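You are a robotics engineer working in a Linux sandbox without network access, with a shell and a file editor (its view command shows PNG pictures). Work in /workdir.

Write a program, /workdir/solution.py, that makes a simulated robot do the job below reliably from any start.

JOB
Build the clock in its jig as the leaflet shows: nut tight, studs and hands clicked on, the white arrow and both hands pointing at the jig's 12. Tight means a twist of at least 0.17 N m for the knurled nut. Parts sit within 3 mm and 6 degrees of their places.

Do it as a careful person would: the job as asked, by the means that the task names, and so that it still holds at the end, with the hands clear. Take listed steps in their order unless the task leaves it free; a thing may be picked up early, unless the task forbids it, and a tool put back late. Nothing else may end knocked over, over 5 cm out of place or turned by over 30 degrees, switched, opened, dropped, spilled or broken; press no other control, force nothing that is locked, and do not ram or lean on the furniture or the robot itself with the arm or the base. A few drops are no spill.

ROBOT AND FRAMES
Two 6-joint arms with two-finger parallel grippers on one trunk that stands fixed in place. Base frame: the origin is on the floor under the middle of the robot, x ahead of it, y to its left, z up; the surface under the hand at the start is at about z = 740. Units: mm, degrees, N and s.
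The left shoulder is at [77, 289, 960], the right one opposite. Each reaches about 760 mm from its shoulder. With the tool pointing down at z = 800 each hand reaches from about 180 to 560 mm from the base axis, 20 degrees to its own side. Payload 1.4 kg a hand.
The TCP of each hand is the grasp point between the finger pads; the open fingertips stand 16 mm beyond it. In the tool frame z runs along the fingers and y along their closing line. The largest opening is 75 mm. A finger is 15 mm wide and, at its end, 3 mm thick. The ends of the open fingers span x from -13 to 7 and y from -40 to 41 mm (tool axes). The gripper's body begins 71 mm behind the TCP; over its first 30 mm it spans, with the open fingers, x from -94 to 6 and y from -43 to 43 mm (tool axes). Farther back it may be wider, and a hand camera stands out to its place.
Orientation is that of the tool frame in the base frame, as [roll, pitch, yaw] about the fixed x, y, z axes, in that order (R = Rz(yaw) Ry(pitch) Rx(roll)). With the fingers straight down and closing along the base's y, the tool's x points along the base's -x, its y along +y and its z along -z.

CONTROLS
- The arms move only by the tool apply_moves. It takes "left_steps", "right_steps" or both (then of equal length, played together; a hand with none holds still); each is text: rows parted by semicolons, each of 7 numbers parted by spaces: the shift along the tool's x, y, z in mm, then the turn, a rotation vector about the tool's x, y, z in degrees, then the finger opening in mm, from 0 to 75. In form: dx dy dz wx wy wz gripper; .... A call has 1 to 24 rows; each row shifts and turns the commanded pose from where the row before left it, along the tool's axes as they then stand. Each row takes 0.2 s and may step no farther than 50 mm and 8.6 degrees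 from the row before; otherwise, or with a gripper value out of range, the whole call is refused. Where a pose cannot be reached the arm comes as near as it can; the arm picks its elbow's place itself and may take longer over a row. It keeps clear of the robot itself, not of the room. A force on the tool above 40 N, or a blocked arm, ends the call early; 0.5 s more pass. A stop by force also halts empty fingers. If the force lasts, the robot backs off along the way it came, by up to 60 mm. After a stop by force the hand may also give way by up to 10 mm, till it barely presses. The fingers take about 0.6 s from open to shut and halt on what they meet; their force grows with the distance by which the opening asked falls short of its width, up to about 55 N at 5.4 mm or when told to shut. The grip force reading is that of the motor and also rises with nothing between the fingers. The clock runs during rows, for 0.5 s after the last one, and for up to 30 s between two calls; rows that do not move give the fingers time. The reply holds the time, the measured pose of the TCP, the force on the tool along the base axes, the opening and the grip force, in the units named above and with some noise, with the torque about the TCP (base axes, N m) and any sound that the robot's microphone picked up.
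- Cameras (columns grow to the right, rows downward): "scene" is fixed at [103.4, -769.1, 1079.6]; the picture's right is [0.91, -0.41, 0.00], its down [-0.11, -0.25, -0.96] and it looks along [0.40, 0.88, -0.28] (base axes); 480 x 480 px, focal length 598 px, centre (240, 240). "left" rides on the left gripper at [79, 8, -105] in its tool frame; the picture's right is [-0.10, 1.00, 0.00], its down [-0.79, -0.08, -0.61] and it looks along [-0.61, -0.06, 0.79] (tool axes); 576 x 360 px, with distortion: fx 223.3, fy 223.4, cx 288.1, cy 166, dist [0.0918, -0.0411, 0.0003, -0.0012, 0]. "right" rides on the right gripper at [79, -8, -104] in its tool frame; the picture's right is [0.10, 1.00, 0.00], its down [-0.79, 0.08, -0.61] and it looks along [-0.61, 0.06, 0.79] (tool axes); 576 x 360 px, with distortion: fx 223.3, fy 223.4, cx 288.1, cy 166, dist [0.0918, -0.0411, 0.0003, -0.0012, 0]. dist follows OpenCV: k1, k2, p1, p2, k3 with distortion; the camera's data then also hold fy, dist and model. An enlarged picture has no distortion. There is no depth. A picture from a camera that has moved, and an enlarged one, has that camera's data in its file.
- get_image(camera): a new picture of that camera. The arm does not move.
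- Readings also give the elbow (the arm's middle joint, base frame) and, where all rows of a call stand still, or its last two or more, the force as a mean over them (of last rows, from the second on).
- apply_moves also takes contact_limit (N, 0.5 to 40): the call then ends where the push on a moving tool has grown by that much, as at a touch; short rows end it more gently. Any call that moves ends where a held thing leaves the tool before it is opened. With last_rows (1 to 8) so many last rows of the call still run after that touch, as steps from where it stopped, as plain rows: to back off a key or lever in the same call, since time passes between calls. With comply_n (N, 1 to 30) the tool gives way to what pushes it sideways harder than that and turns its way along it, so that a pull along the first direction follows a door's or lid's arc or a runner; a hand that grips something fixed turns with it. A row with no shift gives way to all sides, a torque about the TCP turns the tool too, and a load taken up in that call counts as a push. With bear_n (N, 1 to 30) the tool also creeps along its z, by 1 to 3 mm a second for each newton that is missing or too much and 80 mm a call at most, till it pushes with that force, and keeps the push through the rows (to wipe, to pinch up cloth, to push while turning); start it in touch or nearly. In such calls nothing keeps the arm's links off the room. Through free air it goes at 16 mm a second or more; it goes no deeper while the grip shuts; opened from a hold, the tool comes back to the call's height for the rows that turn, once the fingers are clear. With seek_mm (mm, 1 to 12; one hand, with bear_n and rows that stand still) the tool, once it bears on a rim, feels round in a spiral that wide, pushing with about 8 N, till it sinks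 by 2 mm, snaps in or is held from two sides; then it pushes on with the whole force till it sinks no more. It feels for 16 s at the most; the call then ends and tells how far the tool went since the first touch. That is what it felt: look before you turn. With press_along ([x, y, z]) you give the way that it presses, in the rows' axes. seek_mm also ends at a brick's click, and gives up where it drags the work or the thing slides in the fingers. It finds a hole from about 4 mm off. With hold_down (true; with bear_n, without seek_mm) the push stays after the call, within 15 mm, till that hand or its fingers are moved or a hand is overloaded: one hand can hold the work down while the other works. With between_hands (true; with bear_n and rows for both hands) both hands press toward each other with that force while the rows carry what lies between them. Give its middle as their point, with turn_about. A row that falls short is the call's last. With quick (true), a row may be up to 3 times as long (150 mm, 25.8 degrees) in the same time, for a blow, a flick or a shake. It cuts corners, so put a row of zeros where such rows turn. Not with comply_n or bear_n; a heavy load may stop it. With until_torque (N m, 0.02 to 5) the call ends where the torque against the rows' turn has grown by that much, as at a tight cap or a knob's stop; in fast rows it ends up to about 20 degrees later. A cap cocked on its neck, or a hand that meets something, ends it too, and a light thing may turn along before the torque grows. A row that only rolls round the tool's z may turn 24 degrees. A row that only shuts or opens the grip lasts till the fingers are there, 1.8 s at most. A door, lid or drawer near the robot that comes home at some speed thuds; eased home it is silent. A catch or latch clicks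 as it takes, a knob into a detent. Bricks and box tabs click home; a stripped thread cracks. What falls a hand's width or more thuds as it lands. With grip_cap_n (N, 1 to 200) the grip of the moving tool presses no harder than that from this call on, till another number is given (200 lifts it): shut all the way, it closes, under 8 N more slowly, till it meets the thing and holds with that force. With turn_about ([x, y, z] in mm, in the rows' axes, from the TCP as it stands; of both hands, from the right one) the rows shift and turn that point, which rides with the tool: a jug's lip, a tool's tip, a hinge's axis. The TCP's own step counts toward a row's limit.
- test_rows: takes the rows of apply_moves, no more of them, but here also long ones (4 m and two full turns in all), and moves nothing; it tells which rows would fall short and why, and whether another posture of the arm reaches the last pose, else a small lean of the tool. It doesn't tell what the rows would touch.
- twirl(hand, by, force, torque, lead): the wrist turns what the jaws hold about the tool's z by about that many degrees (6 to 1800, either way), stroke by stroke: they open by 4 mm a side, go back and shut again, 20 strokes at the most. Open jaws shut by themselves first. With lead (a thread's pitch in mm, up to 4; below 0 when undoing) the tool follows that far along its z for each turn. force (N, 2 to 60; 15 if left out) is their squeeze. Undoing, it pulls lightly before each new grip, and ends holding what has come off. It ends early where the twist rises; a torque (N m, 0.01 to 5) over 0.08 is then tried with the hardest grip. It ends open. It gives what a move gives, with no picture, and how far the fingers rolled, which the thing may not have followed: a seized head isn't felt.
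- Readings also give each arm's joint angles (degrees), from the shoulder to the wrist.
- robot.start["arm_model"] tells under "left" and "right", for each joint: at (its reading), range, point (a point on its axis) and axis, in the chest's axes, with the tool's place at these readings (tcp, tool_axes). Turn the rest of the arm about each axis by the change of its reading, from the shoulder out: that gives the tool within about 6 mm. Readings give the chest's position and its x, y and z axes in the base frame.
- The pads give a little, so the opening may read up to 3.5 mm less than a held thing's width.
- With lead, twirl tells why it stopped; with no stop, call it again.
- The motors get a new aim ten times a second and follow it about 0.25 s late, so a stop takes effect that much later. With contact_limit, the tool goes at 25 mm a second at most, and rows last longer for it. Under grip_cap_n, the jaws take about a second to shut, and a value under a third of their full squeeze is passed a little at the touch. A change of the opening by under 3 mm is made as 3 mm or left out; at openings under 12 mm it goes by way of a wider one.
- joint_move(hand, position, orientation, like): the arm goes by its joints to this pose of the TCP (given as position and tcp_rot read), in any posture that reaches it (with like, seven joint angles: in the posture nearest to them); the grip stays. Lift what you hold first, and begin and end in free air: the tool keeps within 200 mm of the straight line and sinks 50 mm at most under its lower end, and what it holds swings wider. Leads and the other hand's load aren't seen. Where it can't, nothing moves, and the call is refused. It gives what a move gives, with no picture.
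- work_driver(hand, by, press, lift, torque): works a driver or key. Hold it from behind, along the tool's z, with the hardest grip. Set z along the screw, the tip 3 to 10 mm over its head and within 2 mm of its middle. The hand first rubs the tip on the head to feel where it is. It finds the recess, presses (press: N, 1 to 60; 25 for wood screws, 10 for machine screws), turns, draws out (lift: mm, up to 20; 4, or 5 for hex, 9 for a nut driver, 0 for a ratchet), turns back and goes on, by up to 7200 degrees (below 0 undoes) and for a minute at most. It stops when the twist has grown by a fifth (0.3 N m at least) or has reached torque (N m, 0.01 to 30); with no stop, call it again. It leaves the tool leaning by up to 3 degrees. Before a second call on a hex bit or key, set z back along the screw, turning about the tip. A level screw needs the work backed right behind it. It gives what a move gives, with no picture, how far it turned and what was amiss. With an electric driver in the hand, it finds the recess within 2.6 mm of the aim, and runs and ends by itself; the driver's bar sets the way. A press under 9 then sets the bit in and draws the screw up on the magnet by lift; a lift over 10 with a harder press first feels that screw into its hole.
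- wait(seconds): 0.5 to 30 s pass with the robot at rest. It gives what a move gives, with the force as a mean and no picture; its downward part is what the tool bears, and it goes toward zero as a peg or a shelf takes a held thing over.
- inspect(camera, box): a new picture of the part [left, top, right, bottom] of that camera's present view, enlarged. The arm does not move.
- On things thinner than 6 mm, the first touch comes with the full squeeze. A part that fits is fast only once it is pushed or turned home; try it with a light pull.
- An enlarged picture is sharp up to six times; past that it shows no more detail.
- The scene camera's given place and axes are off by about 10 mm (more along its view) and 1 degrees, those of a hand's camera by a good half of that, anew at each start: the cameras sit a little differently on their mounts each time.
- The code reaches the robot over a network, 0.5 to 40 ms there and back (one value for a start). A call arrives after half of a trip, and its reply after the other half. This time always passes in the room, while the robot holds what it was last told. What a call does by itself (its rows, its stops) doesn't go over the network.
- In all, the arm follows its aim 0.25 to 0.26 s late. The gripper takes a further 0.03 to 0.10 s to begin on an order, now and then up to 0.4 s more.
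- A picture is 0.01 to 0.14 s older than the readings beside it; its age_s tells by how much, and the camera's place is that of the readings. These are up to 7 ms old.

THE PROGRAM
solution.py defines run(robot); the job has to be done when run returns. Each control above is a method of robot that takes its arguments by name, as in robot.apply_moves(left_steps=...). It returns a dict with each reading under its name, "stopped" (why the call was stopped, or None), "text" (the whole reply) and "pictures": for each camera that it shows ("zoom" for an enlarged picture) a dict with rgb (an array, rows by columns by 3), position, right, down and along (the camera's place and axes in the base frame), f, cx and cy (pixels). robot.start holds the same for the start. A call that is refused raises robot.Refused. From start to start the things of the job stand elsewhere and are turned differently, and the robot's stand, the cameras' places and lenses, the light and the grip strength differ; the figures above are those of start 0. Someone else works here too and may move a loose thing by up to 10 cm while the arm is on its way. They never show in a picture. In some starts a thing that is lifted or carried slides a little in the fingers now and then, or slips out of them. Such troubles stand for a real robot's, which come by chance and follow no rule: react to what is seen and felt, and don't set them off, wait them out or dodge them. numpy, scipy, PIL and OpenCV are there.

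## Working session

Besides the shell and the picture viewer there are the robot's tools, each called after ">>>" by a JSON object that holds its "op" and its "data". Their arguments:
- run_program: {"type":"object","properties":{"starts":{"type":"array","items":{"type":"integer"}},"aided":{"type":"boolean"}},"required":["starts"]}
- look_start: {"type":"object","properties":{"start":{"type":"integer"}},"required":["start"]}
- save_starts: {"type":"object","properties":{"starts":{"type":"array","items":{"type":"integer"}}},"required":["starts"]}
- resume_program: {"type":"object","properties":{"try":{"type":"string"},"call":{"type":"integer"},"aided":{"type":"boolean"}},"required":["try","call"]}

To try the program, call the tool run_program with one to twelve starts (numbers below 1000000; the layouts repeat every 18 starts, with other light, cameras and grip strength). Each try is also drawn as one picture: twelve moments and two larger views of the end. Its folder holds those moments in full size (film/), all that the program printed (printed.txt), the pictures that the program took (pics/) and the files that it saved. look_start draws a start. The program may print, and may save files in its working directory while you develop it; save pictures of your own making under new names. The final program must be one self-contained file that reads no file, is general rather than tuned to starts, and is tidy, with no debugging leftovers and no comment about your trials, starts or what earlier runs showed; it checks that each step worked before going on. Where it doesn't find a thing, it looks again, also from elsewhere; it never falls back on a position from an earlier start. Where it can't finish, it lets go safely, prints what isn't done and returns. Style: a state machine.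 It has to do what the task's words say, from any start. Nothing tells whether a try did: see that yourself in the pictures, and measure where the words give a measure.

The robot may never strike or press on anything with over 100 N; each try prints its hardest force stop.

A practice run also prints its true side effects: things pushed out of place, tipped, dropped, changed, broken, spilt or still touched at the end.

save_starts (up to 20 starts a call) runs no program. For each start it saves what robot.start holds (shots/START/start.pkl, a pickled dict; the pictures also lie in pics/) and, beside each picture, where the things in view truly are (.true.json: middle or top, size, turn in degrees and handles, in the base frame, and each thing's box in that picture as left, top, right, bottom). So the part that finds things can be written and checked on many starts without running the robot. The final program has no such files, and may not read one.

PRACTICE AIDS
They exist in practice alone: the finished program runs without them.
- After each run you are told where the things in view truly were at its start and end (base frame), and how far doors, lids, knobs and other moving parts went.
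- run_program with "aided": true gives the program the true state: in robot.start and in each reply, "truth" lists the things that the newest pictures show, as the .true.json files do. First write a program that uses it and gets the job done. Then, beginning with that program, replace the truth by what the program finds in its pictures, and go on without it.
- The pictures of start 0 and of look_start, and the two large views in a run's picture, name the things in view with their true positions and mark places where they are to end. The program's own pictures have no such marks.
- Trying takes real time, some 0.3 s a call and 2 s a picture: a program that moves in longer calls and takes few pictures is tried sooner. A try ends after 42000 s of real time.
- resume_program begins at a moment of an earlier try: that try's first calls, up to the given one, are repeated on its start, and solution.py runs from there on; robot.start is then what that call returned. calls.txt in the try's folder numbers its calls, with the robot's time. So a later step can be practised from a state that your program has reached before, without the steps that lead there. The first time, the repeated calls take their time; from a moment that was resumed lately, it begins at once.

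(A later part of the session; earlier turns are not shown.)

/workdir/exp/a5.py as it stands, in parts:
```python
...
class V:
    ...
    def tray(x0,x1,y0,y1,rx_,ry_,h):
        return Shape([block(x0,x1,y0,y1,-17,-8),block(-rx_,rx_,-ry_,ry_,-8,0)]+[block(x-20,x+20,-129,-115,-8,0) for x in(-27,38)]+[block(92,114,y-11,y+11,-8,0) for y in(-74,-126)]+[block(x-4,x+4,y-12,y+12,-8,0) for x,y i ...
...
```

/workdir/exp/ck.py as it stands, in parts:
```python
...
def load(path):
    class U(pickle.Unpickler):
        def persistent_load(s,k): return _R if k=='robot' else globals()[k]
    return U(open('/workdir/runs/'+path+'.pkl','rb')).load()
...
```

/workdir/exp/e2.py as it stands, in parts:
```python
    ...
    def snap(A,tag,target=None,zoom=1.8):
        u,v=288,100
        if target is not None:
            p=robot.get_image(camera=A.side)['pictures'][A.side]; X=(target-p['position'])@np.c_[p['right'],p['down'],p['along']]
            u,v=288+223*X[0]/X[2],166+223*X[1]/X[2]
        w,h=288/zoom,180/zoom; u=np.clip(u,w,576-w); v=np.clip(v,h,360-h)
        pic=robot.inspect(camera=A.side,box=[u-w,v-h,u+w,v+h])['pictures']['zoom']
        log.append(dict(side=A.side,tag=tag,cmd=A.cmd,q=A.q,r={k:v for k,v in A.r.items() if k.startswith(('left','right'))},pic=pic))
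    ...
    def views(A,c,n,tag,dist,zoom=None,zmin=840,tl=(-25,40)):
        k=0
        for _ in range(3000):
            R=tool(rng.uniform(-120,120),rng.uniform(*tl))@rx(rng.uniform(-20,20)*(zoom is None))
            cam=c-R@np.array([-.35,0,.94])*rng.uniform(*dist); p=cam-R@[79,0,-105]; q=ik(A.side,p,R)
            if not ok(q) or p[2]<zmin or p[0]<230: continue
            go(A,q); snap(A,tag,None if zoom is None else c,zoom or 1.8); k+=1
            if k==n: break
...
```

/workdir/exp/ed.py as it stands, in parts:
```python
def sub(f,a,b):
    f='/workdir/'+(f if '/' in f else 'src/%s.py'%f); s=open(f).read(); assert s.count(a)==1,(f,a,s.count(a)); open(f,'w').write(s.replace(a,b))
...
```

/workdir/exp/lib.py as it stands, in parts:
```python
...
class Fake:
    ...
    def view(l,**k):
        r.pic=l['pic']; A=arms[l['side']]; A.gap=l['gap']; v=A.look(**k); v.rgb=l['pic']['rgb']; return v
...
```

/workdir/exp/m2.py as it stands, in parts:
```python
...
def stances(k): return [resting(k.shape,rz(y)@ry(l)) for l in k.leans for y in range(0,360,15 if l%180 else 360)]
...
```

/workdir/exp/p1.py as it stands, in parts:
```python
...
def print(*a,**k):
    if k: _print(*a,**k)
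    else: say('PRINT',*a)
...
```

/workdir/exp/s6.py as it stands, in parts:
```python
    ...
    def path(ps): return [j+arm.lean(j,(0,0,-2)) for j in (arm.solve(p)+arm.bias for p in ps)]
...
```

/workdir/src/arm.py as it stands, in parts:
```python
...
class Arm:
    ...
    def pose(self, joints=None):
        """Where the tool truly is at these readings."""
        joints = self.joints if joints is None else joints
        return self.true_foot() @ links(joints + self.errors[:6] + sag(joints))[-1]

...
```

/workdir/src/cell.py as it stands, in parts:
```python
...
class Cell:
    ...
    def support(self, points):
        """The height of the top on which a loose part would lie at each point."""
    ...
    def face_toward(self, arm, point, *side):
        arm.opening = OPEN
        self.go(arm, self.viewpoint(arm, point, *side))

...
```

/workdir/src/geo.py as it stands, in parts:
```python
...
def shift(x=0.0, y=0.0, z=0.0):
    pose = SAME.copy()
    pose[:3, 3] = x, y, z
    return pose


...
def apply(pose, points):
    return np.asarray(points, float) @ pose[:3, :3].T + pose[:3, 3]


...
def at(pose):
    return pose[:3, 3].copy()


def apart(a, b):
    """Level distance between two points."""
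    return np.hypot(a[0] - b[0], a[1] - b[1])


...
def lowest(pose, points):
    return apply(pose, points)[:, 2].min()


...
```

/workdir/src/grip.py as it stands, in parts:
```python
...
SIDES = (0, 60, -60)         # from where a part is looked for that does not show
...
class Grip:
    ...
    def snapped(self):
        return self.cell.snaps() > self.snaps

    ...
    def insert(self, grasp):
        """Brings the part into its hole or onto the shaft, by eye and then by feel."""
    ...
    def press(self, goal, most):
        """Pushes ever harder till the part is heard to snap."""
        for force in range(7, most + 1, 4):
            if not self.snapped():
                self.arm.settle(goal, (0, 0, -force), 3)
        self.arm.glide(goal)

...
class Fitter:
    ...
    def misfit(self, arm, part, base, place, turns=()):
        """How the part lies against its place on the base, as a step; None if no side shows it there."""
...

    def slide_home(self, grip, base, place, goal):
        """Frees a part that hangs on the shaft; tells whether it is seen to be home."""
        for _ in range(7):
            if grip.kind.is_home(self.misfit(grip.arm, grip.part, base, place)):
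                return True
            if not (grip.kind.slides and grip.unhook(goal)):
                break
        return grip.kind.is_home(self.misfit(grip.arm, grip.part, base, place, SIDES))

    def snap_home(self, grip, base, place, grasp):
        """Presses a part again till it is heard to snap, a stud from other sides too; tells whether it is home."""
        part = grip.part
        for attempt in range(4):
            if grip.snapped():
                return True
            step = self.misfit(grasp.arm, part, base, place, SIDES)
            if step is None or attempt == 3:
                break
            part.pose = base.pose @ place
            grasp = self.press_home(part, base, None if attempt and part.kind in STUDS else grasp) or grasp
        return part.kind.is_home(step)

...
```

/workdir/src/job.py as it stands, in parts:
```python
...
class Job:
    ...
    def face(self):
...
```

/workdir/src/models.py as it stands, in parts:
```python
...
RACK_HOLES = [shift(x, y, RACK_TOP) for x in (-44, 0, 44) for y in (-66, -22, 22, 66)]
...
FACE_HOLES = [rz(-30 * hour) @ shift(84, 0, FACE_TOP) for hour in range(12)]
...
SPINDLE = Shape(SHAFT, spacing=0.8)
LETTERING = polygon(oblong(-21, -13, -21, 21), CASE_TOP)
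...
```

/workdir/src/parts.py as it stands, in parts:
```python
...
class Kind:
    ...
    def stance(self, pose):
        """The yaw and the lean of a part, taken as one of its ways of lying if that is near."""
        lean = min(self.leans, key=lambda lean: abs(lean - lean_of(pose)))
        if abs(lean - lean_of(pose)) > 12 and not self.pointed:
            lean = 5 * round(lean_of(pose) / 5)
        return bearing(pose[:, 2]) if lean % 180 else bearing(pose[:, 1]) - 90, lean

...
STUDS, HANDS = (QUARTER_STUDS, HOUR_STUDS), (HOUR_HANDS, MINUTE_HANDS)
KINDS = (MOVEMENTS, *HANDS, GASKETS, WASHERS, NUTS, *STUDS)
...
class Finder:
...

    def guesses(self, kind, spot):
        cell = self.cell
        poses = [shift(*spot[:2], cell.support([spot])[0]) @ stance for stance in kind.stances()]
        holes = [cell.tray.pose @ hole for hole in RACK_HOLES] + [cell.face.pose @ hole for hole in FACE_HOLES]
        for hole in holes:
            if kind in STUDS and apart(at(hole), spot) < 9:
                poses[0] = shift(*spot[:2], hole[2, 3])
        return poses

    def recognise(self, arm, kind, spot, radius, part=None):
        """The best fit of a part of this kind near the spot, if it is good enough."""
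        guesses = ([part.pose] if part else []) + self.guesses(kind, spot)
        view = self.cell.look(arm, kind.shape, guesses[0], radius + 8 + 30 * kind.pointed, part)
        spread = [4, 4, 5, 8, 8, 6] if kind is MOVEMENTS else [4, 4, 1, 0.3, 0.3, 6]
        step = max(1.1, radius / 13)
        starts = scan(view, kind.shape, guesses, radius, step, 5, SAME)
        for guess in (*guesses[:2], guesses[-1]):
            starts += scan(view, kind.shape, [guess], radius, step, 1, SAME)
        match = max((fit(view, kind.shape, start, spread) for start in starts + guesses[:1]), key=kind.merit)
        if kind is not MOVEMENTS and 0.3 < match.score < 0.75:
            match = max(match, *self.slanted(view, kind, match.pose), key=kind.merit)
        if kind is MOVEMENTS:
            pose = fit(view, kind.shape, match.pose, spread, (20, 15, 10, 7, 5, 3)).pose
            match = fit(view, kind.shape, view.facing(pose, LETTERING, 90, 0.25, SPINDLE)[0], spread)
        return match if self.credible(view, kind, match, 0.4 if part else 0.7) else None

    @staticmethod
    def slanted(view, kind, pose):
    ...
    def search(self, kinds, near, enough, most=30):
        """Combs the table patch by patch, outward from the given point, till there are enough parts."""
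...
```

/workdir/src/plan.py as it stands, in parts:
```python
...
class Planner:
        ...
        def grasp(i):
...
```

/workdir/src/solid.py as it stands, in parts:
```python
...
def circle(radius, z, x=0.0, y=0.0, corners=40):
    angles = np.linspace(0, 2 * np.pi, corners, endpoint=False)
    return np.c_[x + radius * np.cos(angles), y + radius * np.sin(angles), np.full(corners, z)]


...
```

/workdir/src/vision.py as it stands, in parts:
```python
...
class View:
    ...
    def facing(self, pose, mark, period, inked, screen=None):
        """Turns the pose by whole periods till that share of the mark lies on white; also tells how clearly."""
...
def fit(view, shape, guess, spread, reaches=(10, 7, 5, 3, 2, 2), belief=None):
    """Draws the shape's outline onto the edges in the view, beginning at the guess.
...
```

```bash
cd /workdir && cat src/vision.py src/plan.py
```

```text
# ---------------------------------------------------------------- pictures

def camera_pose(picture):
    pose = shift(*picture['position'])
    axes = np.c_[picture['right'], picture['down'], picture['along']]
    pose[:3, :3] = Rotation.from_matrix(axes).as_matrix()
    return pose


class View:
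    """An enlarged picture of a hand camera, with the place that it was taken from."""

    BINS = 8

    def __init__(self, arm, picture):
        self.arm, self.joints = arm, arm.joints
        self.eye, self.tool = arm.camera(), arm.pose()
        self.focal, self.centre = picture['f'], np.array([picture['cx'], picture['cy']]) - 0.5
        lab = cv2.cvtColor(picture['rgb'].astype(np.float32) / 255, cv2.COLOR_RGB2Lab)
        self.lab = cv2.GaussianBlur(lab, (0, 0), 0.9)
        self.size = np.array(lab.shape[1::-1])
        steps = self.lab[::4, 2::4] - self.lab[::4, :-2:4]
        self.grain = 1.0 + 1.5 * np.median(np.linalg.norm(steps, axis=2))
        self.clear = np.pad(np.ones(self.size[::-1] - 6, np.uint8), 3)
        self.screens = []       # solids, each with its pose, that may stand in front of what is sought

    def cover(self, shape, pose, margin):
        """Marks the pixels that this shape hides."""
        for solid in shape.solids:
            corners = apply(pose, solid.corners)
            if self.depth(corners).min() > 15:
                cv2.fillConvexPoly(self.clear, self.hull(corners), 0)
                cv2.polylines(self.clear, [self.hull(corners)], True, 0, 2 * round(margin) + 1)

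    def hull(self, points):
        return cv2.convexHull(self.project(points).round().astype(np.int32))

    def tint(self, points):
        """The middling colour between these points."""
        inside = cv2.fillConvexPoly(np.zeros_like(self.clear), self.hull(points), 1) & self.clear
        return np.median(self.lab[inside > 0], axis=0) if inside.any() else np.zeros(3)

    def depth(self, points):
        return (points - at(self.eye)) @ self.eye[:3, 2]

    def scale(self, point):
        """Pixels for each mm at this point."""
        return self.focal / max(self.depth(point), 10)

    def project(self, points):
        local = (points - at(self.eye)) @ self.eye[:3, :3]
        return local[..., :2] / np.maximum(local[..., 2:], 1) * self.focal + self.centre

    def ground(self, pixels, height):
        """Where the rays of these pixels meet the level plane at this height."""
        flat = (np.asarray(pixels, float) - self.centre) / self.focal
        rays = flat @ self.eye[:3, :2].T + self.eye[:3, 2]
        return at(self.eye) + rays * (height - self.eye[2, 3]) / np.minimum(rays[..., 2:], -1e-3)

    def index(self, pixels):
        whole = np.clip(np.round(pixels), 0, self.size - 1).astype(int)
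        return whole[..., 1], whole[..., 0]

    def shows(self, points):
        return self.clear[self.index(self.project(points))] > 0

    def contour(self, points, along):
        """The pixels of these edge points, the edges' normals in the picture, and their pixels for each mm."""
        pixels = self.project(points)
        runs = self.project(points + along) - pixels
        lengths = np.hypot(runs[..., 0], runs[..., 1]) + 1e-9
        return pixels, runs[..., ::-1] * [1, -1] / lengths[..., None], lengths

    def outline(self, shape, pose):
        points, along = shape.outline(apply(inverse(pose), at(self.eye)))
        points, along = apply(pose, points), along @ pose[:3, :3].T
        for solid, place in self.screens:
            shows = ~solid.hides(apply(inverse(place), points), apply(inverse(place), at(self.eye)), 0.6)
            points, along = points[shows], along[shows]
        return points, along

    def nearest_edges(self, pixels, normals, reach):
        """How far along each normal the likeliest edge lies, and how plain it is (0 to 1)."""
        offsets = np.arange(-round(reach) - 1, round(reach) + 1.1, 0.5)
        spots = (pixels[:, None] + offsets[:, None] * normals[:, None]).astype(np.float32)
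        colours = cv2.remap(self.lab, spots[..., 0], spots[..., 1], cv2.INTER_CUBIC,
                            borderMode=cv2.BORDER_REPLICATE)
        slope = np.linalg.norm(colours[:, 2:] - colours[:, :-2], axis=2)
        before, here, after, offsets = slope[:, :-2], slope[:, 1:-1], slope[:, 2:], offsets[2:-2]
        peaks = (here >= before) & (here > after) & (self.clear[self.index(spots[:, 2:-2])] > 0)
        merit = peaks * here / (here + 2 * self.grain) * np.exp(-(offsets / reach) ** 2)
        best = np.arange(len(pixels)), merit.argmax(axis=1)
        before, here, after = before[best], here[best], after[best]
        fine = 0.25 * np.clip((before - after) / (before - 2 * here + after - 1e-9), -1, 1)
        return offsets[best[1]] + fine, peaks[best] * here ** 2 / (here ** 2 + self.grain ** 2)

    def edge_maps(self, slack):
        """For each direction of the normal: how plain an edge lies within slack pixels."""
        dx, dy = (cv2.Sobel(self.lab, -1, *order, scale=1 / 8) for order in ((1, 0), (0, 1)))
        xx, xy, yy = (np.einsum('ijk,ijk->ij', a, b) for a, b in ((dx, dx), (dx, dy), (dy, dy)))
        power = xx + yy + 1e-6
        plain = self.clear * power / (power + np.float32(1.5 * self.grain) ** 2)
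        width = 2 * round(slack) + 1
        maps = []
        for angle in np.arange(self.BINS, dtype=np.float32) * np.pi / self.BINS:
            c, s = np.cos(angle), np.sin(angle)
            share = (c * c * xx + 2 * c * s * xy + s * s * yy) / power
            spread = cv2.dilate(plain * np.maximum(4 * share - 3, 0), np.ones((width, width)))
            maps.append(cv2.blur(spread, (width, width)))
        return np.where(self.clear > 0, maps, 0.3)

    def blobs(self, colour, radius):
        """The pixels of spots of about this radius that are nearer to the colour than their ground."""
        shrink = 6 / radius
        like = -np.linalg.norm((self.lab - np.float32(colour)) * np.float32([0.8, 1.3, 1.3]), axis=2)
        like = cv2.resize(like, None, fx=shrink, fy=shrink, interpolation=cv2.INTER_AREA)
        odd = cv2.morphologyEx(like, cv2.MORPH_TOPHAT, cv2.getStructuringElement(cv2.MORPH_ELLIPSE, (19, 19)))
        odd = cv2.GaussianBlur(cv2.morphologyEx(odd, cv2.MORPH_OPEN, np.ones((3, 3))), (0, 0), 3)
        return self.peaks(odd, 9, 3.5)

    def rounds(self, radius):
        """The pixels that have edges all round them at about this radius."""
        maps, width = self.edge_maps(0.2 * radius), 2 * round(radius) + 1
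        rim = circle(radius, 0, corners=2 * self.BINS).round().astype(int)
        share = np.mean([np.roll(maps[i % self.BINS], (-y, -x), (0, 1)) for i, (x, y, _) in enumerate(rim)], axis=0)
        return self.peaks(share, width, 0.35)

    def peaks(self, heights, width, least):
        """The pixels at the peaks of a map of this view, the highest first."""
        peaks = (heights >= cv2.dilate(heights, np.ones((width, width)))) & (heights > least)
        pixels = (np.argwhere(peaks)[np.argsort(-heights[peaks]), ::-1] + 0.5) * self.size / heights.shape[::-1]
        return pixels[self.clear[self.index(pixels)] > 0]

    def whiteness(self, points):
        colours = self.lab[self.index(self.project(points))]
        return colours[:, 0] - np.hypot(colours[:, 1], colours[:, 2])

    def facing(self, pose, mark, period, inked, screen=None):
        """Turns the pose by whole periods till that share of the mark lies on white; also tells how clearly."""
        middle = mark.mean(axis=0)
        edge = np.vstack(np.linspace(mark, np.roll(mark, 1, axis=0), 20)) - middle
        inside = middle + np.vstack([share * edge for share in (0.25, 0.5, 0.75)])
        poses, contrasts = [pose @ rz(yaw) for yaw in range(0, 360, period)], []
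        for turned in poses:
            light, ground = (self.whiteness(apply(turned, spots)) for spots in (inside, middle + edge + 4 * unit(edge)))
            shows = self.shows(apply(turned, inside))
            if screen:
                shows &= ~screen.hides(inside, apply(inverse(turned), at(self.eye)))
            contrasts.append(np.quantile(light[shows], 1 - inked) - np.median(ground) if shows.mean() > 0.3 else 0)
        return poses[np.argmax(contrasts)], np.ptp(np.sort(contrasts)[-2:])


# score: how much of the outline lies on edges; weakest: the same for its worst sides; evidence: the
# length of outline that speaks for the pose, less that against it; seen: how much is in the picture.
Match = collections.namedtuple('Match', 'pose score weakest evidence seen information')
GLARE = 0.25                # a thing may look this much bigger or smaller without being nearer or farther


def scan(view, shape, guesses, radius, step, keep, slide):
    """Slides each guessed pose over a disc; returns the few that lie best on the picture's edges."""
    line = np.arange(-round(radius / step), round(radius / step) + 1) * step
    shifts = np.array([(x, y) for x in line for y in line if np.hypot(x, y) <= radius + step / 2])
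    shifts = shifts @ slide[:3, :2].T
    maps = view.edge_maps(0.6 * step * view.scale(at(guesses[0])))
    found = []
    for pose in guesses:
        points, along = view.outline(shape, pose)
        if not len(points):
            continue
        some = np.linspace(0, len(points) - 1, min(len(points), 45 + round(shape.radius / 3))).astype(int)
        pixels, normals, _ = view.contour(points[some] + shifts[:, None], along[some])
        bins = np.round(np.arctan2(normals[..., 1], normals[..., 0]) * view.BINS / np.pi).astype(int)
        scores = maps[(bins % view.BINS, *view.index(pixels))].mean(axis=1)
        for _ in range(keep):
            best = scores.argmax()
            found.append((scores[best], shift(*shifts[best]) @ pose))
            scores = scores * (np.linalg.norm(shifts - shifts[best], axis=1) > 2.5 * step)
    return [pose for _, pose in sorted(found, key=lambda entry: -entry[0])[:keep]]


def fit(view, shape, guess, spread, reaches=(10, 7, 5, 3, 2, 2), belief=None):
    """Draws the shape's outline onto the edges in the view, beginning at the guess.

    spread: how far the shape may lie from the guess, or else from the belief and along its axes.
    """
    frame = shift(*at(guess)) if belief is None else belief
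    step = np.r_[apply(inverse(frame), at(guess)), 0, 0, 0]
    seat = inverse(frame @ from_step(step)) @ guess
    glare = np.r_[(at(guess) - at(view.eye)) @ frame[:3, :3], 0, 0, 0] * GLARE / shape.radius
    prior = np.linalg.inv(np.diag(np.square(spread)) + np.outer(glare, glare))
    outline, along = view.outline(shape, guess)
    whole = len(shape.outline(apply(inverse(guess), at(view.eye)))[0]) if view.screens else len(outline)
    coarse = max(1, view.scale(at(guess)) / 5)
    for reach in coarse * np.array(reaches):
        pose = frame @ from_step(step) @ seat
        moved = pose @ inverse(guess)
        shown = view.shows(apply(moved, outline))
        if not shown.any():
            return Match(pose, 0, 0, 0, 0, np.zeros((6, 6)))
        points = apply(moved, outline[shown])
        pixels, normals, lengths = view.contour(points, along[shown] @ moved[:3, :3].T)
        offsets, plain = view.nearest_edges(pixels, normals, reach)
        inward = -((pixels - view.centre) * normals).sum(axis=1)
        rates = np.c_[view.focal * normals, inward] @ view.eye[:3, :3].T / view.depth(points)[:, None]
        turns = np.radians(np.cross(points - at(pose), rates))
        rates = np.c_[rates @ frame[:3, :3], turns @ frame[:3, :3]]
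        weights = plain / (1 + (2.5 * offsets / reach) ** 2) ** 2 / (reach / coarse) ** 2
        information = rates.T @ (rates * weights[:, None])
        step += np.linalg.solve(information + prior, rates.T @ (offsets * weights) - prior @ step)
    lengths = lengths / view.scale(at(guess))
    support = lengths * plain * np.exp(-(offsets / (1.5 * coarse)) ** 2)
    washed_out = view.lab[view.index(pixels)][:, 0] > 97
    lengths = np.where(washed_out, 0.5 * (lengths + support), lengths)
    sides = (bearing((pixels - pixels.mean(axis=0)).T) % 360 // 45).astype(int) % 8
    shares = (np.bincount(sides, support, 8) + 0.25) / (np.bincount(sides, lengths, 8) + 0.5)
    pose = frame @ from_step(np.square(spread) * (prior @ step)) @ seat
    return Match(pose, support.sum() / (lengths.sum() + 3), np.sort(shares)[:3].mean(),
                 support.sum() - 0.3 * lengths.sum(), shown.sum() / whole, information)


def best_of(matches):
    return max(matches, key=lambda match: match.score * min(1.0, 0.4 + match.seen))


def locate(view, shape, guesses, radius, spread, keep=3, slide=SAME, belief=None):
    """The best fit of the shape within that radius of any guess, in the x-y plane of slide."""
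    starts = scan(view, shape, guesses, radius, max(0.7, radius / 22, shape.radius / 45), keep, slide)
    return best_of(fit(view, shape, start, spread, belief=belief) for start in starts + guesses[:1])


# ---------------------------------------------------------------- grasps and routes

# Where a part can be left: on a flat top, or else in a hole or on the shaft of its base.
Rest = collections.namedtuple('Rest', 'pose base')
Grasp = collections.namedtuple('Grasp', 'arm rest pose')
HOVER = 35.0


def pinch(point, heading, tilt):
    """The tool's pose when its fingertips reach down to the point."""
    pose = shift(*point) @ pointing(heading, tilt) @ shift(-np.interp(tilt, [-33, 0, 50], [-4, 1.5, 7]), 0, -16)
    return raised(pose, point[2] - lowest(pose, TIP))


def over(pose, height=HOVER):
    """The tool's pose that high over this one; next to the trunk it also lies farther out, along the pads."""
    out = np.array([1, 0, 0]) - pose[:3, 1] * pose[0, 1]
    return shift(*height * (UP + out * np.interp(pose[0, 3], [190, 230], [1.3, 0]))) @ pose


def cheapest_chain(source, target, cost, goals, allowed):
    """A* over the edges from node 0 to a goal; the costly test of an edge is made only when it is used."""
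    to_go = np.full(max(source.max(), target.max(), *goals) + 1, np.inf)
    to_go[goals] = 0
    for _ in range(10):
        np.minimum.at(to_go, source, cost + to_go[target])
    queue, done = [(0, 0, 0, [])], set()
    while queue:
        _, spent, node, chain = heapq.heappop(queue)
        if node not in done and (not chain or allowed(chain[-1])):
            if node in goals:
                return chain
            done.add(node)
            for edge in np.flatnonzero(source == node):
                if to_go[target[edge]] < np.inf:
                    total = spent + cost[edge]
                    heapq.heappush(queue, (total + 1.02 * to_go[target[edge]], total, target[edge], chain + [edge]))
    return []


class Planner:
    """Plans how a part gets to a seat: which arm takes it how, and where it is laid down for a new grasp."""

    TWISTS, TILTS = np.mgrid[0:360:10, -40:61:5].reshape(2, -1)
    PINCHES = np.array([pinch((0, 0, 0), *way) for way in zip(TWISTS, TILTS)])
    DODGES = [(0, 2), (2.5, 0), (-2.5, 0), (2.5, 2), (-2.5, 2)]     # along the pads and up, where room is short
    CORNERS = [(x, y * b, z, 1) for x, y, z in ((7, 35, -36), (110, 26, -98), (-95, 43, -46)) for b in BOTH]

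    def __init__(self, cell):
        self.cell, self.mishaps = cell, []

    def clearings(self, part):
        """A few flat, empty places between the things on the table."""
        cell = self.cell
        corners = np.vstack([apply(thing.pose, thing.shape.corners) for thing in (cell.tray, cell.jig, cell.stand)])
        bounds = ConvexHull(corners[:, :2]).equations
        grid = np.mgrid[260:560:15, -330:480:15, 0:1].reshape(3, -1).T.astype(float)
        around = np.vstack([circle(share * (0.5 * part.shape.radius + 21), 0, corners=16) for share in (0.3, 0.65, 1)])
        points = (grid[:, None] + around).reshape(-1, 3)
        heights = cell.support(points)
        points[:, 2] = heights + 4
        empty = (points[:, :2] @ bounds[:, :2].T + bounds[:, 2]).max(axis=1) < 0
        for thing in cell.things:
            if thing is not part and (thing is cell.leaflet or isinstance(thing, Part)):
                near = apart(points.T, at(thing.pose)) < 2 * thing.shape.radius + 15
                empty[near] &= thing.distance(points[near]) > 15
        heights, chosen = heights.reshape(len(grid), -1), []
        grid[:, 2] = heights[:, 0]
        flat = (np.ptp(heights, axis=1) < 1) & (grid[:, 2] < TABLE + BOARD_TOP + 1)
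        for spot in sorted(grid[flat & empty.reshape(len(grid), -1).all(axis=1)], key=lambda s: apart(s, (370, 20))):
            if len(chosen) < 6 and all(apart(spot, other) > 75 for other in chosen):
                chosen.append(spot)
        return chosen

    def relays(self, part):
        kind, tray, rests = part.kind, self.cell.tray, []
        stances = [rz(yaw) @ shift(-kind.shape.middle[0]) for yaw in range(0, 360, 30 if kind.pointed else 360)]
        if kind in STUDS:
            others = [thing for thing in self.cell.things if isinstance(thing, Part) and thing is not part]
            rests = [Rest(tray.pose @ hole, tray) for hole in RACK_HOLES
                     if all(apart(at(tray.pose @ hole), other.middle()) > 25 for other in others)]
            stances = [shift(z=kind.width / 2) @ rz(yaw) @ ry(90) for yaw in range(0, 360, 30)]
        return rests + [Rest(shift(*spot) @ stance, None) for spot in self.clearings(part) for stance in stances]

    def options(self, kind, arm, rest):
        """The grasps of this arm that reach the rest, as rows of twist, tilt against the part, hold and cost."""
        yaw, lean = kind.stance(rest.pose)
        poses = shift(*apply(rest.pose, [0, 0, kind.low])) @ rz(yaw) @ self.PINCHES
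        joints = arm.solve_roughly(poses)
        space = np.minimum(room(joints), room(arm.solve_roughly(raised(poses, HOVER + kind.entry / 2))) + 2)
        tilts = wrap(self.TILTS + np.where(self.TWISTS == 180, -lean, lean))
        askew = (self.TWISTS % 180 > 0) & (lean % 180 > 0)
        cost = np.interp(self.TILTS, [-40, -25, -10, 10, 25, 35, 45, 60], [4.5, 2, 1.3, 1, 1.2, 1.6, 2.3, 4.8])
        cost += np.maximum(14 - space, 0) / 8 + (joints[:, 4] / 70) ** 2 + (joints[:, 5] / 250) ** 2
        cost += np.max([np.maximum(16 - TRUNK.distance(poses[:, :3] @ corner), 0) for corner in self.CORNERS], 0) / 3
        cost += askew * (0.5 + (self.TWISTS % 90 > 0))
        if kind in HANDS:                   # a finger should neither hide the blade nor stand over it
            cost += np.interp(np.abs(wrap(self.TWISTS)), [0, 10, 50, 90, 120, 160], [0.1, 1.5, 1.5, 0.5, 0.9, 0])
        for mishap in self.mishaps:
            if apart(at(mishap), at(rest.pose)) < 35:
                cost += 1.5 * np.exp(-np.square(poses - mishap)[:, :3, :3].sum(axis=(1, 2)) / 0.3)
        if kind.low < 0:                    # slanted fingers hold a thin ring by their corners alone
            cost += np.maximum(self.TILTS - 20, 0) / 6
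        if rest.base:                       # a low camera hardly sees where the hole is
            cost += np.maximum(self.TILTS - 35, 0) / 4
        holds = (36 * (arm is self.cell.right) + (askew | kind.pointed) * self.TWISTS // 10) * 72 + tilts // 5 % 72
        return np.c_[self.TWISTS, tilts, holds, cost][space > 2.5]

    def tool_pose(self, kind, rest, twist, tilt):
        yaw, lean = kind.stance(rest.pose)
        floor = lowest(rest.pose, kind.shape.corners)
        if kind.low < 0 and not rest.base:  # a ring on a narrow block is taken deeper
            floor -= 8 * (np.median(self.cell.support(at(rest.pose) + circle(16, 0))) < floor - 5)
        over_blade = kind in HANDS and 30 < twist % 180 < 150
        low = kind.low + 1.3 * over_blade + (lean == 90) * (-1 if abs(tilt) > 40 else 0.5)
        pose = rest.pose @ pinch((0, 0, low), twist, tilt)
        if lean == 180 or (lean and (twist % 180 or abs(tilt) > 80)):
            own_tilt = wrap(tilt + (lean if twist == 180 else -lean))
            pose = pinch(apply(rest.pose, kind.middle + UP), yaw + twist, own_tilt)
        sunk = floor - lowest(pose, TIP)
        return raised(pose, sunk) if sunk > 0 or lean >= 90 or (lean and twist % 180) else pose

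    def roomy(self, part, grasp):
        kind = part.kind
        stations = [(2.5, kind.opening), (HOVER, kind.opening), (2.5, kind.width), (4.5, kind.opening + 4)]
        if lowest(grasp.pose, TIP) < lowest(grasp.rest.pose, kind.body) - 1.5:
            stations.append((-2.5, kind.width - 2))     # the fingers must not pinch what the part lies on
        return all(self.cell.free(grasp.arm, over(grasp.pose, height), gap, 0.5, [part]) for height, gap in stations)

    def route(self, part, goals, cramped=False):
        """The grasps that bring the part to one of the goals: by turns one takes it and one leaves it."""
        kind, arms = part.kind, self.cell.arms
        rests = [Rest(part.pose, None)] + goals + self.relays(part)
        tables = {(r, a): self.options(kind, arm, rest) for r, rest in enumerate(rests) for a, arm in enumerate(arms)}
        table = np.vstack([np.c_[np.tile(key, (len(rows), 1)), rows] for key, rows in tables.items()])
        (places, sides, twists, tilts, holds), costs = table[:, :5].astype(int).T, table[:, 5]
        options = np.arange(len(table))
        edges = [(places, len(rests) + holds, costs, options)]
        for slack in range(-20, 21, 5) if len(kind.leans) > 1 else (0, 10):  # at a relay it may be let go aslant
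            fits = places > (len(goals) if slack else 0)
            slanted = holds - holds % 72 + (holds + slack // 5) % 72
            edges.append([row[fits] for row in (len(rests) + slanted, places, costs + (slack / 10) ** 2, options)])
        source, target, cost, option = map(np.concatenate, zip(*edges))

        @functools.lru_cache(maxsize=None)
        def grasp(i):
            rest = rests[places[i]]
            pose = self.tool_pose(kind, rest, twists[i], tilts[i])
            for along, up in self.DODGES if cramped and not places[i] else [(0, 0)]:
                found = Grasp(arms[sides[i]], rest, shift(*along * np.cross(pose[:3, 1], UP) + up * UP) @ pose)
                if self.roomy(part, found):
                    return found
            return None

        chain = cheapest_chain(source, target, cost, list(range(1, len(goals) + 1)), lambda edge: grasp(option[edge]))
        return [grasp(option[edge]) for edge in chain] if chain or cramped else self.route(part, goals, True)
```

```bash
cd /workdir && cat exp/ed.py exp/p1.py | head -90; sed -n 1,125p src/geo.py
```

```text
def sub(f,a,b):
    f='/workdir/'+(f if '/' in f else 'src/%s.py'%f); s=open(f).read(); assert s.count(a)==1,(f,a,s.count(a)); open(f,'w').write(s.replace(a,b))
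def between(f,a,z,b):
    f='/workdir/'+(f if '/' in f else 'src/%s.py'%f); s=open(f).read(); assert s.count(a)==1,(f,a,s.count(a)); i=s.index(a); j=s.index(z,i+len(a)) if z else len(s); open(f,'w').write(s[:i]+b+s[j:])

# ---- dev driver: logs and checkpoints
def _wrap(owner,name,before=None,after=None):
    f=getattr(owner,name) if owner else globals()[name]
    def g(*a,**k):
        if before: before(*a,**k)
        r=f(*a,**k)
        if after: after(r,*a,**k)
        return r
    if owner: setattr(owner,name,g)
    else: globals()[name]=g
def P(p): return '%s y%.0f l%.1f'%(at(p).round(1),yaw_of(p),lean_of(p))
def G(g):
    t=np.degrees(np.arcsin(np.clip(-g.pose[2,0],-1,1)))
    return '%s@%s h%.0f t%.0f %s'%(g.arm.side[0],at(g.rest.pose).round(),bearing(-g.pose[:,0]),t,g.rest.base.name if g.rest.base else '')
_print=print
def print(*a,**k):
    if k: _print(*a,**k)
    else: say('PRINT',*a)
def st(arm,tag,goal=None):
    say('  ',tag,arm.side[0],(apply(arm.pose(),TIP[0])-apply(goal,TIP[0])).round(1) if goal is not None else at(arm.pose()).round(1),'F',arm.force,'gap %.1f'%arm.gap)
_wrap(Planner,'route',after=lambda r,s,part,goals,*c: say('plan',*c,part.name,at(part.pose).round(1),'y%.0f l%.0f'%part.kind.stance(part.pose),' > '.join(G(g) for g in r)))
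_wrap(Fitter,'transfer',before=lambda s,part,a,b: say('LEG',part.name,'l%.0f'%lean_of(part.pose),G(a),'>',G(b)))
_wrap(Arm,'reach',after=lambda r,s,pose,*a,**k: st(s,'reach',pose))
_wrap(Grip,'placing',after=lambda r,s,*a: setattr(Dev,'goal',r))
_wrap(Arm,'lower',after=lambda r,s,z: st(s,'LOWER %.1f'%(s.pose()[2,3]-z),Dev.goal if s.load else None))
_wrap(Grip,'work_in',after=lambda r,s,g: st(s.arm,'WORKED %s %.1f'%(s.kind.name,r),g))
_wrap(Arm,'stir',after=lambda r,s,pose,*a,**k: st(s,'stir',pose))
_wrap(Arm,'set_opening',after=lambda r,s,*a,**k: st(s,'opening %.0f'%s.opening))
_wrap(Arm,'settle',after=lambda r,s,pose,force=(0,0,0),*a,**k: sys._getframe(2).f_code.co_name in('work_in','press','pick','lay','thread','nudge_face') and st(s,'settle %s %s'%(sys._getframe(2).f_code.co_name,np.round(force,1)),pose))
_wrap(Grip,'watch',after=lambda r,s,*a: say('   held vs plan',(at(s.held)-at(s.planned)).round(1),to_step(s.held@inverse(s.planned))[3:].round(1)))
def _rf(r,*a,**k):
    f=sys._getframe(2)
_wrap(Grip,'seen_against',after=lambda e,s,*a: say('   SEEN',np.r_[apply(e,s.kind.foot)[:2],e[2,3]].round(1),'y%.1f'%yaw_of(e) if s.kind.pointed else ''))
_wrap(Grip,'touch_off',after=lambda r,s,g,goal,place: say('   TOUCH',(at(r)-at(place)).round(1)))
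_wrap(Grip,'feel_in',after=lambda r,s,*a: say('   FELT',s.kind.name,r))
_wrap(Grip,'play',after=lambda r,s,*a: say('   play',at(r).round(1)))
_wrap(NutDriver,'turn',after=lambda r,s,p,**k: say('   TURN',len(p),r,s.arm.torque[2]))
_wrap(Job,'face_in_jig',after=lambda r,s: say('   INJIG',r.round(1)))
_wrap(Fitter,'misfit',after=lambda r,s,arm,part,*a: say('MISFIT',part.name,r))
_wrap(Fitter,'install',before=lambda s,kind,*a: save(Dev.job,'install '+kind.name))
_cred=Finder.credible
def _c(view,kind,m,seen):
    r=_cred(view,kind,m,seen)
    if r or seen<.5:
        say('   recognise',kind.name,bool(r),'%.2f/%.2f/%.2f'%(m.score,m.weakest,m.seen),P(m.pose)); overlay(view,[(kind.shape,m.pose)],'rec %s %.2f %s'%(kind.name,m.score,bool(r)),'rec')
        with open('views.pkl','ab') as f: pickle.dump(('recognise',_names()[id(kind.shape)],m.pose,m.score,[pack(view)]),f)
    return r
Finder.credible=staticmethod(_c)
SKIP=open('/workdir/exp/SKIP').read().split()
for _s in list(State)[:-1]:
    def _b(job,_s=_s):
        save(job,'STATE '+_s.name)
        if _s.name==STOP: raise KeyboardInterrupt
    if _s.name in SKIP: setattr(Job,_s.name.lower(),lambda job:None)
    _wrap(Job,_s.name.lower(),before=_b)
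STOP=open('/workdir/exp/STOP').read().strip()
Job.TRIES=3
def run(robot):
    spy=Spy(robot)
    if RESUME:
        Dev.job=restore(RESUME)
        for a in Dev.job.cell.arms: a.offsets=getattr(a,'offsets',0.01*np.eye(6,7))
    else: Dev.job=Job(spy)
    try: Dev.job.run()
    except KeyboardInterrupt: say('stopped for development')
    except Exception: say(traceback.format_exc()); _print(traceback.format_exc()[-200:])
    say('END real %.0f cpu %.0f'%(time.time()-Dev.t0,time.process_time()))
"""Builds the poured clock in its jig with two soft arms and their hand cameras.

Lengths are in mm, angles in degrees, forces in N. A pose is a 4 x 4 matrix in the base frame.
"""
import collections
import dataclasses
import enum
import functools
import heapq
import itertools
import math

import cv2
import numpy as np
from scipy.spatial import ConvexHull
from scipy.spatial.transform import Rotation


class Trouble(Exception):
    """A step did not work; the state machine looks again and retries it."""


# ---------------------------------------------------------------- geometry

UP = np.array([0.0, 0.0, 1.0])
SAME = np.eye(4)


def shift(x=0.0, y=0.0, z=0.0):
    pose = SAME.copy()
    pose[:3, 3] = x, y, z
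    return pose


def _turn(angle, i, j):
    pose = SAME.copy()
    pose[i, i] = pose[j, j] = math.cos(math.radians(angle))
    pose[j, i] = math.sin(math.radians(angle))
    pose[i, j] = -pose[j, i]
    return pose


def rx(angle):
    return _turn(angle, 1, 2)


def ry(angle):
    return _turn(angle, 2, 0)


def rz(angle):
    return _turn(angle, 0, 1)


def inverse(pose):
    out = SAME.copy()
    out[:3, :3] = pose[:3, :3].T
    out[:3, 3] = -pose[:3, 3] @ pose[:3, :3]
    return out


def apply(pose, points):
    return np.asarray(points, float) @ pose[:3, :3].T + pose[:3, 3]


def from_step(step):
    """The pose that shifts by step[:3] and turns by the rotation vector step[3:]."""
    pose = shift(*step[:3])
    pose[:3, :3] = cv2.Rodrigues(np.radians(np.asarray(step[3:], float)))[0]
    return pose


def to_step(pose):
    return np.r_[pose[:3, 3], np.degrees(cv2.Rodrigues(pose[:3, :3])[0][:, 0])]


def unit(vectors):
    vectors = np.asarray(vectors, float)
    return vectors / (np.linalg.norm(vectors, axis=-1, keepdims=True) + 1e-12)


def wrap(angle, period=360.0):
    return (angle + period / 2) % period - period / 2


def bearing(vector):
    return np.degrees(np.arctan2(vector[1], vector[0]))


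def yaw_of(pose):
    return bearing(pose[:, 0])


def lean_of(pose):
    return np.degrees(np.arccos(np.clip(pose[2, 2], -1, 1)))


def at(pose):
    return pose[:3, 3].copy()


def apart(a, b):
    """Level distance between two points."""
    return np.hypot(a[0] - b[0], a[1] - b[1])


def raised(pose, height):
    return shift(z=height) @ pose


def level(pose, height):
    """The pose set upright at this height."""
    return shift(*at(pose)[:2], height) @ rz(yaw_of(pose))


def lowest(pose, points):
    return apply(pose, points)[:, 2].min()


def pointing(heading, tilt):
    """The tool's axes: fingers down, then swung by the tilt toward the heading; the camera behind."""
    return rz(heading) @ ry(180 - tilt)
```

```bash
cd /workdir && cat > exp/s2.py <<'E'
import re,glob,numpy as np
rows=[]
for d in sorted(glob.glob('runs/06[5-9]_start*')+glob.glob('runs/07*_start*')):
    try: L=open(d+'/log.txt').read().split('\n')
    except: continue
    kind=None; seq=[]
    for i,l in enumerate(L+['']):
        m=re.search(r'checkpoint install (.*?) real',l)
        if m: kind=m.group(1)
        m=re.search(r'settle press \[ *0 +0 +(-\d+)\] . \[(.*?)\] F \[(.*?)\]',l)
        if m: seq.append((-int(m.group(1)),*map(float,m.group(2).split()),float(m.group(3).split()[2]),'snap' in L[i-1],l.split()[0]))
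        elif 'snap' not in l and seq:
            rows.append((d[5:],kind,seq)); seq=[]
lat=[(max(np.hypot(s[1],s[2]) for s in q[:-1]),d,k,q[-1][-1],q[-1][5]) for d,k,q in rows if len(q)>1]
for x in sorted(lat)[::-1][:14]: print('lat',x)
sk=[(min(s[3]+0.3*s[0] for s in q[:-1]),d,k,q[-1][-1],q[-1][5]) for d,k,q in rows if len(q)>1]
for x in sorted(sk)[:10]: print('sink',x)
print(len(rows)); print([(d,k,q[-1][-1],q[-1][0]) for d,k,q in rows if not q[-1][5]])
E
python3 exp/s2.py
```

```text
lat (np.float64(22.867444107289298), '072_start83', 'quarter stud', '798', False)
lat (np.float64(4.310452412450461), '065_start47', 'quarter stud', '819', False)
lat (np.float64(4.080441152620633), '068_start58', 'hour stud', '1064', False)
lat (np.float64(3.8), '070_start76', 'hour stud', '1048', False)
lat (np.float64(3.721558813185679), '072_start83', 'quarter stud', '773', False)
lat (np.float64(3.6249137920783716), '065_start42', 'hour stud', '1252', False)
lat (np.float64(3.6013886210738213), '068_start65', 'hour stud', '1352', False)
lat (np.float64(3.5355339059327378), '072_start84', 'hour stud', '1037', False)
lat (np.float64(3.3015148038438356), '072_start88', 'hour stud', '1048', False)
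lat (np.float64(3.3015148038438356), '065_start52', 'hour stud', '1470', True)
lat (np.float64(3.2649655434629015), '068_start65', 'hour stud', '1164', False)
lat (np.float64(3.228002478313795), '072_start82', 'quarter stud', '866', True)
lat (np.float64(3.2062439083762797), '068_start65', 'hour stud', '1254', False)
lat (np.float64(3.1384709652950433), '065_start40', 'hour stud', '1079', False)
sink (-13.1, '072_start83', 'quarter stud', '798', False)
sink (-4.1, '070_start74', 'quarter stud', '968', True)
sink (-3.4000000000000004, '068_start59', 'hour stud', '1644', True)
sink (-2.8, '068_start64', 'hour stud', '1726', False)
sink (-2.3, '068_start59', 'hour stud', '1500', False)
sink (-2.2, '065_start41', 'quarter stud', '1113', True)
sink (-2.2, '070_start77', 'quarter stud', '1013', True)
sink (-2.1000000000000005, '065_start53', 'hour stud', '1317', True)
sink (-1.9000000000000004, '072_start82', 'hour stud', '1044', True)
sink (-1.7000000000000002, '065_start47', 'quarter stud', '870', False)
677
[('065_start40', 'hour stud', '988', 23), ('065_start40', 'hour stud', '1079', 23), ('065_start42', 'hour stud', '1252', 23), ('065_start45', 'quarter stud', '923', 23), ('065_start46', 'quarter stud', '857', 23), ('065_start47', 'quarter stud', '819', 23), ('065_start47', 'quarter stud', '870', 23), ('065_start47', 'quarter stud', '893', 31), ('065_start47', 'quarter stud', '961', 23), ('065_start47', 'hour stud', '1203', 23), ('065_start47', 'hour stud', '1432', 23), ('065_start48', 'hour stud', '1084', 23), ('065_start48', 'hour stud', '1350', 23), ('065_start49', 'quarter stud', '805', 23), ('065_start49', 'hour stud', '1178', 23), ('065_start49', 'hour stud', '1340', 23), ('065_start51', 'hour stud', '926', 23), ('065_start51', 'hour stud', '1178', 23), ('068_start57',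 'hour stud', '929', 23), ('068_start58', 'quarter stud', '769', 23), ('068_start58', 'hour stud', '948', 23), ('068_start58', 'hour stud', '1064', 23), ('068_start59', 'hour stud', '1500', 23), ('068_start63', 'quarter stud', '950', 23), ('068_start64', 'hour stud', '1726', 23), ('068_start65', 'hour stud', '1164', 23), ('068_start65', 'hour stud', '1254', 23), ('068_start65', 'hour stud', '1352', 23), ('068_start65', 'hour stud', '1436', 23), ('070_start66', 'hour stud', '1420', 23), ('070_start66', 'hour stud', '1511', 23), ('070_start68', 'quarter stud', '609', 23), ('070_start68', 'hour stud', '964', 23), ('070_start69', 'hour stud', '867', 23), ('070_start69', 'hour stud', '1085', 23), ('070_start72', 'quarter stud', '787', 23), ('070_start73', 'hour stud', '896', 23), ('070_start74', 'hour stud', '1183', 23), ('070_start76', 'hour stud', '1048', 23), ('072_start78', 'hour stud', '1429', 23), ('072_start80', 'hour stud', '1149', 23), ('072_start83', 'quarter stud', '721', 23), ('072_start83', 'quarter stud', '748', 31), ('072_start83', 'quarter stud', '773', 31), ('072_start83', 'quarter stud', '798', 31), ('072_start84', 'hour stud', '1037', 23), ('072_start84', 'hour stud', '1232', 23), ('072_start85', 'hour stud', '1254', 23), ('072_start86', 'quarter stud', '598', 23), ('072_start86', 'hour stud', '1068', 23), ('072_start88', 'hour stud', '1048', 23)]
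```

```bash
cd /workdir && python3 - <<'E'
import sys; sys.path.insert(0,'exp')
from ed import *
sub('parts','''    def guesses(self, kind, spot):
        cell = self.cell
        poses = [shift(*spot[:2], cell.support([spot])[0]) @ stance for stance in kind.stances()]
        holes = [cell.tray.pose @ hole for hole in RACK_HOLES] + [cell.face.pose @ hole for hole in FACE_HOLES]
        for hole in holes:
            if kind in STUDS and apart(at(hole), spot) < 9:
                poses[0] = shift(*spot[:2], hole[2, 3])
        return poses
''','''    def holes(self, kind, spot):
        """The holes in which a part of this kind that is seen at the spot may stand."""
        cell = self.cell
        holes = [cell.tray.pose @ hole for hole in RACK_HOLES] + [cell.face.pose @ hole for hole in FACE_HOLES]
        return [hole for hole in holes if kind in STUDS and apart(at(hole), spot) < 9]

    def guesses(self, kind, spot):
        poses = [shift(*spot[:2], self.cell.support([spot])[0]) @ stance for stance in kind.stances()]
        for hole in self.holes(kind, spot):
            poses[0] = shift(*spot[:2], hole[2, 3])
        return poses

    def grounded(self, view, kind, pose):
        """The pose moved along the line of sight onto the top on which the part best has room to lie."""
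        middle, floor = apply(pose, kind.middle), lowest(pose, kind.shape.corners)
        ray = (middle - at(view.eye)) / (middle - at(view.eye))[2]
        under = np.vstack([middle + share * (apply(pose, kind.body) - middle) for share in (0, 0.5, 1)])
        tries = [(slack + 3 * (abs(top - floor) > 3), slack, top) for slack in range(0, 7, 2)
                 for top in set(self.cell.support(middle + circle(12, 0))) if abs(top - floor) < 20]
        for _, slack, top in sorted(tries):
            for aside in circle(slack, 0, corners=8):
                heights = self.cell.support(under + (top - floor) * ray + aside)
                if heights[0] == heights.max() == top:
                    return shift(*(top - floor) * ray) @ pose if abs(top - floor) > 3 else pose
        return pose
''')
sub('parts','''            match = fit(view, kind.shape, view.facing(pose, LETTERING, 90, 0.25, SPINDLE)[0], spread)
''','''            match = fit(view, kind.shape, view.facing(pose, LETTERING, 90, 0.25, SPINDLE)[0], spread)
        elif kind.stance(match.pose)[1] in kind.leans and not self.holes(kind, at(match.pose)):
            match = match._replace(pose=self.grounded(view, kind, match.pose))
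''')
sub('grip','''        """Pushes ever harder till the part is heard to snap."""
        for force in range(7, most + 1, 4):
            if not self.snapped():
''','''        """Pushes ever harder till the part is heard to snap, or slides away."""
        for force in range(7, most + 1, 4):
            if not self.snapped() and (force == 7 or apart(at(self.arm.pose()), at(goal)) < 5.5):
''')
sub('grip','''    def slide_home(self, grip, base, place, goal):''','''    def agreed_misfit(self, arm, part, base, place):
        """The misfit on which two sides agree, as a stud that stands beside its hole looks right from one."""
        steps = []
        for turn in reversed(SIDES):
            self.cell.face_toward(arm, at(base.pose @ place), 230, turn, 10)
            if (step := self.misfit(arm, part, base, place)) is not None:
                for other in steps:
                    if np.linalg.norm((step - other)[:3]) < 3.5:
                        return (step + other) / 2
                steps.append(step)
        return None

    def slide_home(self, grip, base, place, goal):''')
sub('grip','''            step = self.misfit(grasp.arm, part, base, place, SIDES)
            if step is None or attempt == 3:''','''            where = grasp.arm, part, base, place
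            step = self.agreed_misfit(*where) if part.kind in STUDS else self.misfit(*where, SIDES)
            if step is None or attempt == 3:''')
E
grep -n "def circle" -A8 src/*.py; cat exp/ck.py
```

```text
src/solid.py:5:def circle(radius, z, x=0.0, y=0.0, corners=40):
src/solid.py-6-    angles = np.linspace(0, 2 * np.pi, corners, endpoint=False)
src/solid.py-7-    return np.c_[x + radius * np.cos(angles), y + radius * np.sin(angles), np.full(corners, z)]
src/solid.py-8-
src/solid.py-9-
src/solid.py-10-def polygon(corners, z):
src/solid.py-11-    return np.c_[np.array(corners, float), np.full(len(corners), z)]
src/solid.py-12-
src/solid.py-13-
# offline: load a checkpoint with the current sources
exec(open('/workdir/exp/lib3.py').read())
class _R:
    class Refused(Exception): pass
def load(path):
    class U(pickle.Unpickler):
        def persistent_load(s,k): return _R if k=='robot' else globals()[k]
    return U(open('/workdir/runs/'+path+'.pkl','rb')).load()
def G(g):
    t=np.degrees(np.arcsin(np.clip(-g.pose[2,0],-1,1)))
    return '%s@%s h%.0f t%.0f %s'%(g.arm.side[0],at(g.rest.pose).round(),bearing(-g.pose[:,0]),t,g.rest.base.name if g.rest.base else '')
def picture(run,n):
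    import json
    d=json.load(open('/workdir/runs/%s/pics/%03d_zoom.json'%(run,n))); d['rgb']=cv2.imread('/workdir/runs/%s/pics/%03d_zoom.png'%(run,n))[:,:,::-1].copy(); return d
def view_of(arm,run,n,gap=75):
    d=picture(run,n); arm.joints=joints_for(inverse(arm.foot)@camera_pose(d)@inverse(arm.mount)); v=View(arm,d); v.rgb=d['rgb']; v.call=n
    v.cover(gripper(gap),v.tool,2+v.focal/300); return v
```

```bash
cd /workdir && cat exp/lib3.py | head -30; cat > exp/g1.py <<'E'
exec(open('/workdir/exp/ck.py').read())
import glob,os,re
out=[]
for d in sorted(glob.glob('/workdir/runs/068_start*')+glob.glob('/workdir/runs/07[02]_start*')):
    run=os.path.basename(d)
    cks=sorted(int(re.search(r'ck_(\d+)',f).group(1)) for f in glob.glob(d+'/ck_*.pkl'))
    jobs={}; n=0
    with open(d+'/views.pkl','rb') as f:
        while True:
            try: who,name,pose,score,packed=pickle.load(f)
            except EOFError: break
            if who!='recognise' or name=='MOVEMENT' or score<0.47: continue
            p=packed[0]; c=max(k for k in cks if k<p['call'])
            if c not in jobs: jobs[c]=load(run+'/ck_%d'%c)
            job=jobs[c]; kind=[k for k in KINDS if k.shape is globals()[name]][0]; F=job.fitter.finder
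            if job.cell.stand is None: continue
            if kind.stance(pose)[1] in kind.leans and not F.holes(kind,at(pose)):
                class V: eye=p['eye']
                n+=1; q=F.grounded(V,kind,pose)
                if q is not pose: print(run,p['call'],name,'%.2f'%score,'l%d'%kind.stance(pose)[1],at(pose).round(1),'->',at(q).round(1),flush=True)
E
time python3 exp/g1.py
```

```text
import os,sys,pickle,glob,time
os.environ['OPENBLAS_NUM_THREADS']='1'
exec(''.join(open('/workdir/src/%s.py'%p).read() for p in open('/workdir/src/ORDER').read().split()))
np.set_printoptions(precision=2,suppress=True,linewidth=200)
class FakeArm:
    def __init__(s,d): s.d=d; s.joints=d['joints']; s.side=d['side']; s.gap=d['gap']
    def camera(s): return s.d['eye']
    def pose(s): return s.d['tool']
def unpack(d):
    rgb=cv2.imdecode(d['rgb'],1); v=View(FakeArm(d),dict(rgb=rgb,f=d['focal'],cx=d['centre'][0]+.5,cy=d['centre'][1]+.5)); v.clear=cv2.imdecode(d['clear'],0); v.rgb=rgb; v.call=d['call']; return v
def seen(run):
    out={}
    with open('/workdir/runs/%s/views.pkl'%run,'rb') as f:
        while True:
            try: who,n,pose,score,vs=pickle.load(f)
            except EOFError: return out
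            out[vs[0]['call']]=(who,n,pose,score,vs[0])
def draw(v,items,text=''):
    im=v.rgb[:,:,::-1].copy()
    for (sh,T),col in zip(items,itertools.cycle([(255,0,255),(0,0,255),(0,255,0)])):
        im[v.index(v.project(v.outline(sh,T)[0]))]=col
    cv2.putText(im,'%d %s'%(v.call,text),(4,350),0,.55,(0,0,255),1); return im
def crop(v,sh,T,text='',half=70,k=3):
    c=v.project(apply(T,sh.middle)); half=int(sh.radius*1.3*v.scale(at(T))); k=150/half
    M=np.array([[k,0,150-k*c[0]],[0,k,150-k*c[1]]]); im=cv2.warpAffine(v.rgb[:,:,::-1].copy(),M,(300,300),flags=cv2.INTER_CUBIC)
    for p in v.project(v.outline(sh,T)[0])@M[:,:2].T+M[:,2]: cv2.circle(im,tuple(int(x) for x in p.round()),1,(255,0,255),-1)
    cv2.putText(im,'%d %s'%(v.call,text),(4,292),0,.45,(0,0,255),1); return im
def sheet(ims,cols=5):
    ims=ims+[ims[0]*0]*(-len(ims)%cols); cv2.imwrite('/workdir/view/a.png',np.vstack([np.hstack(ims[i:i+cols]) for i in range(0,len(ims),cols)]))
def P(p): return '%s y%.0f l%.1f'%(at(p).round(1),yaw_of(p),lean_of(p))
068_start54 1272 HOUR_HAND 0.64 l0 [474.4 110.2 761.7] -> [465.4  97.1 781.4]Traceback (most recent call last):
  File "/workdir/exp/g1.py", line 8, in <module>
    with open(d+'/views.pkl','rb') as f:
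         ~~~~^^^^^^^^^^^^^^^^^^^^^
FileNotFoundError: [Errno 2] No such file or directory: '/workdir/runs/068_start56/views.pkl'

real	0m0.827s
user	0m0.673s
sys	0m0.071s
```

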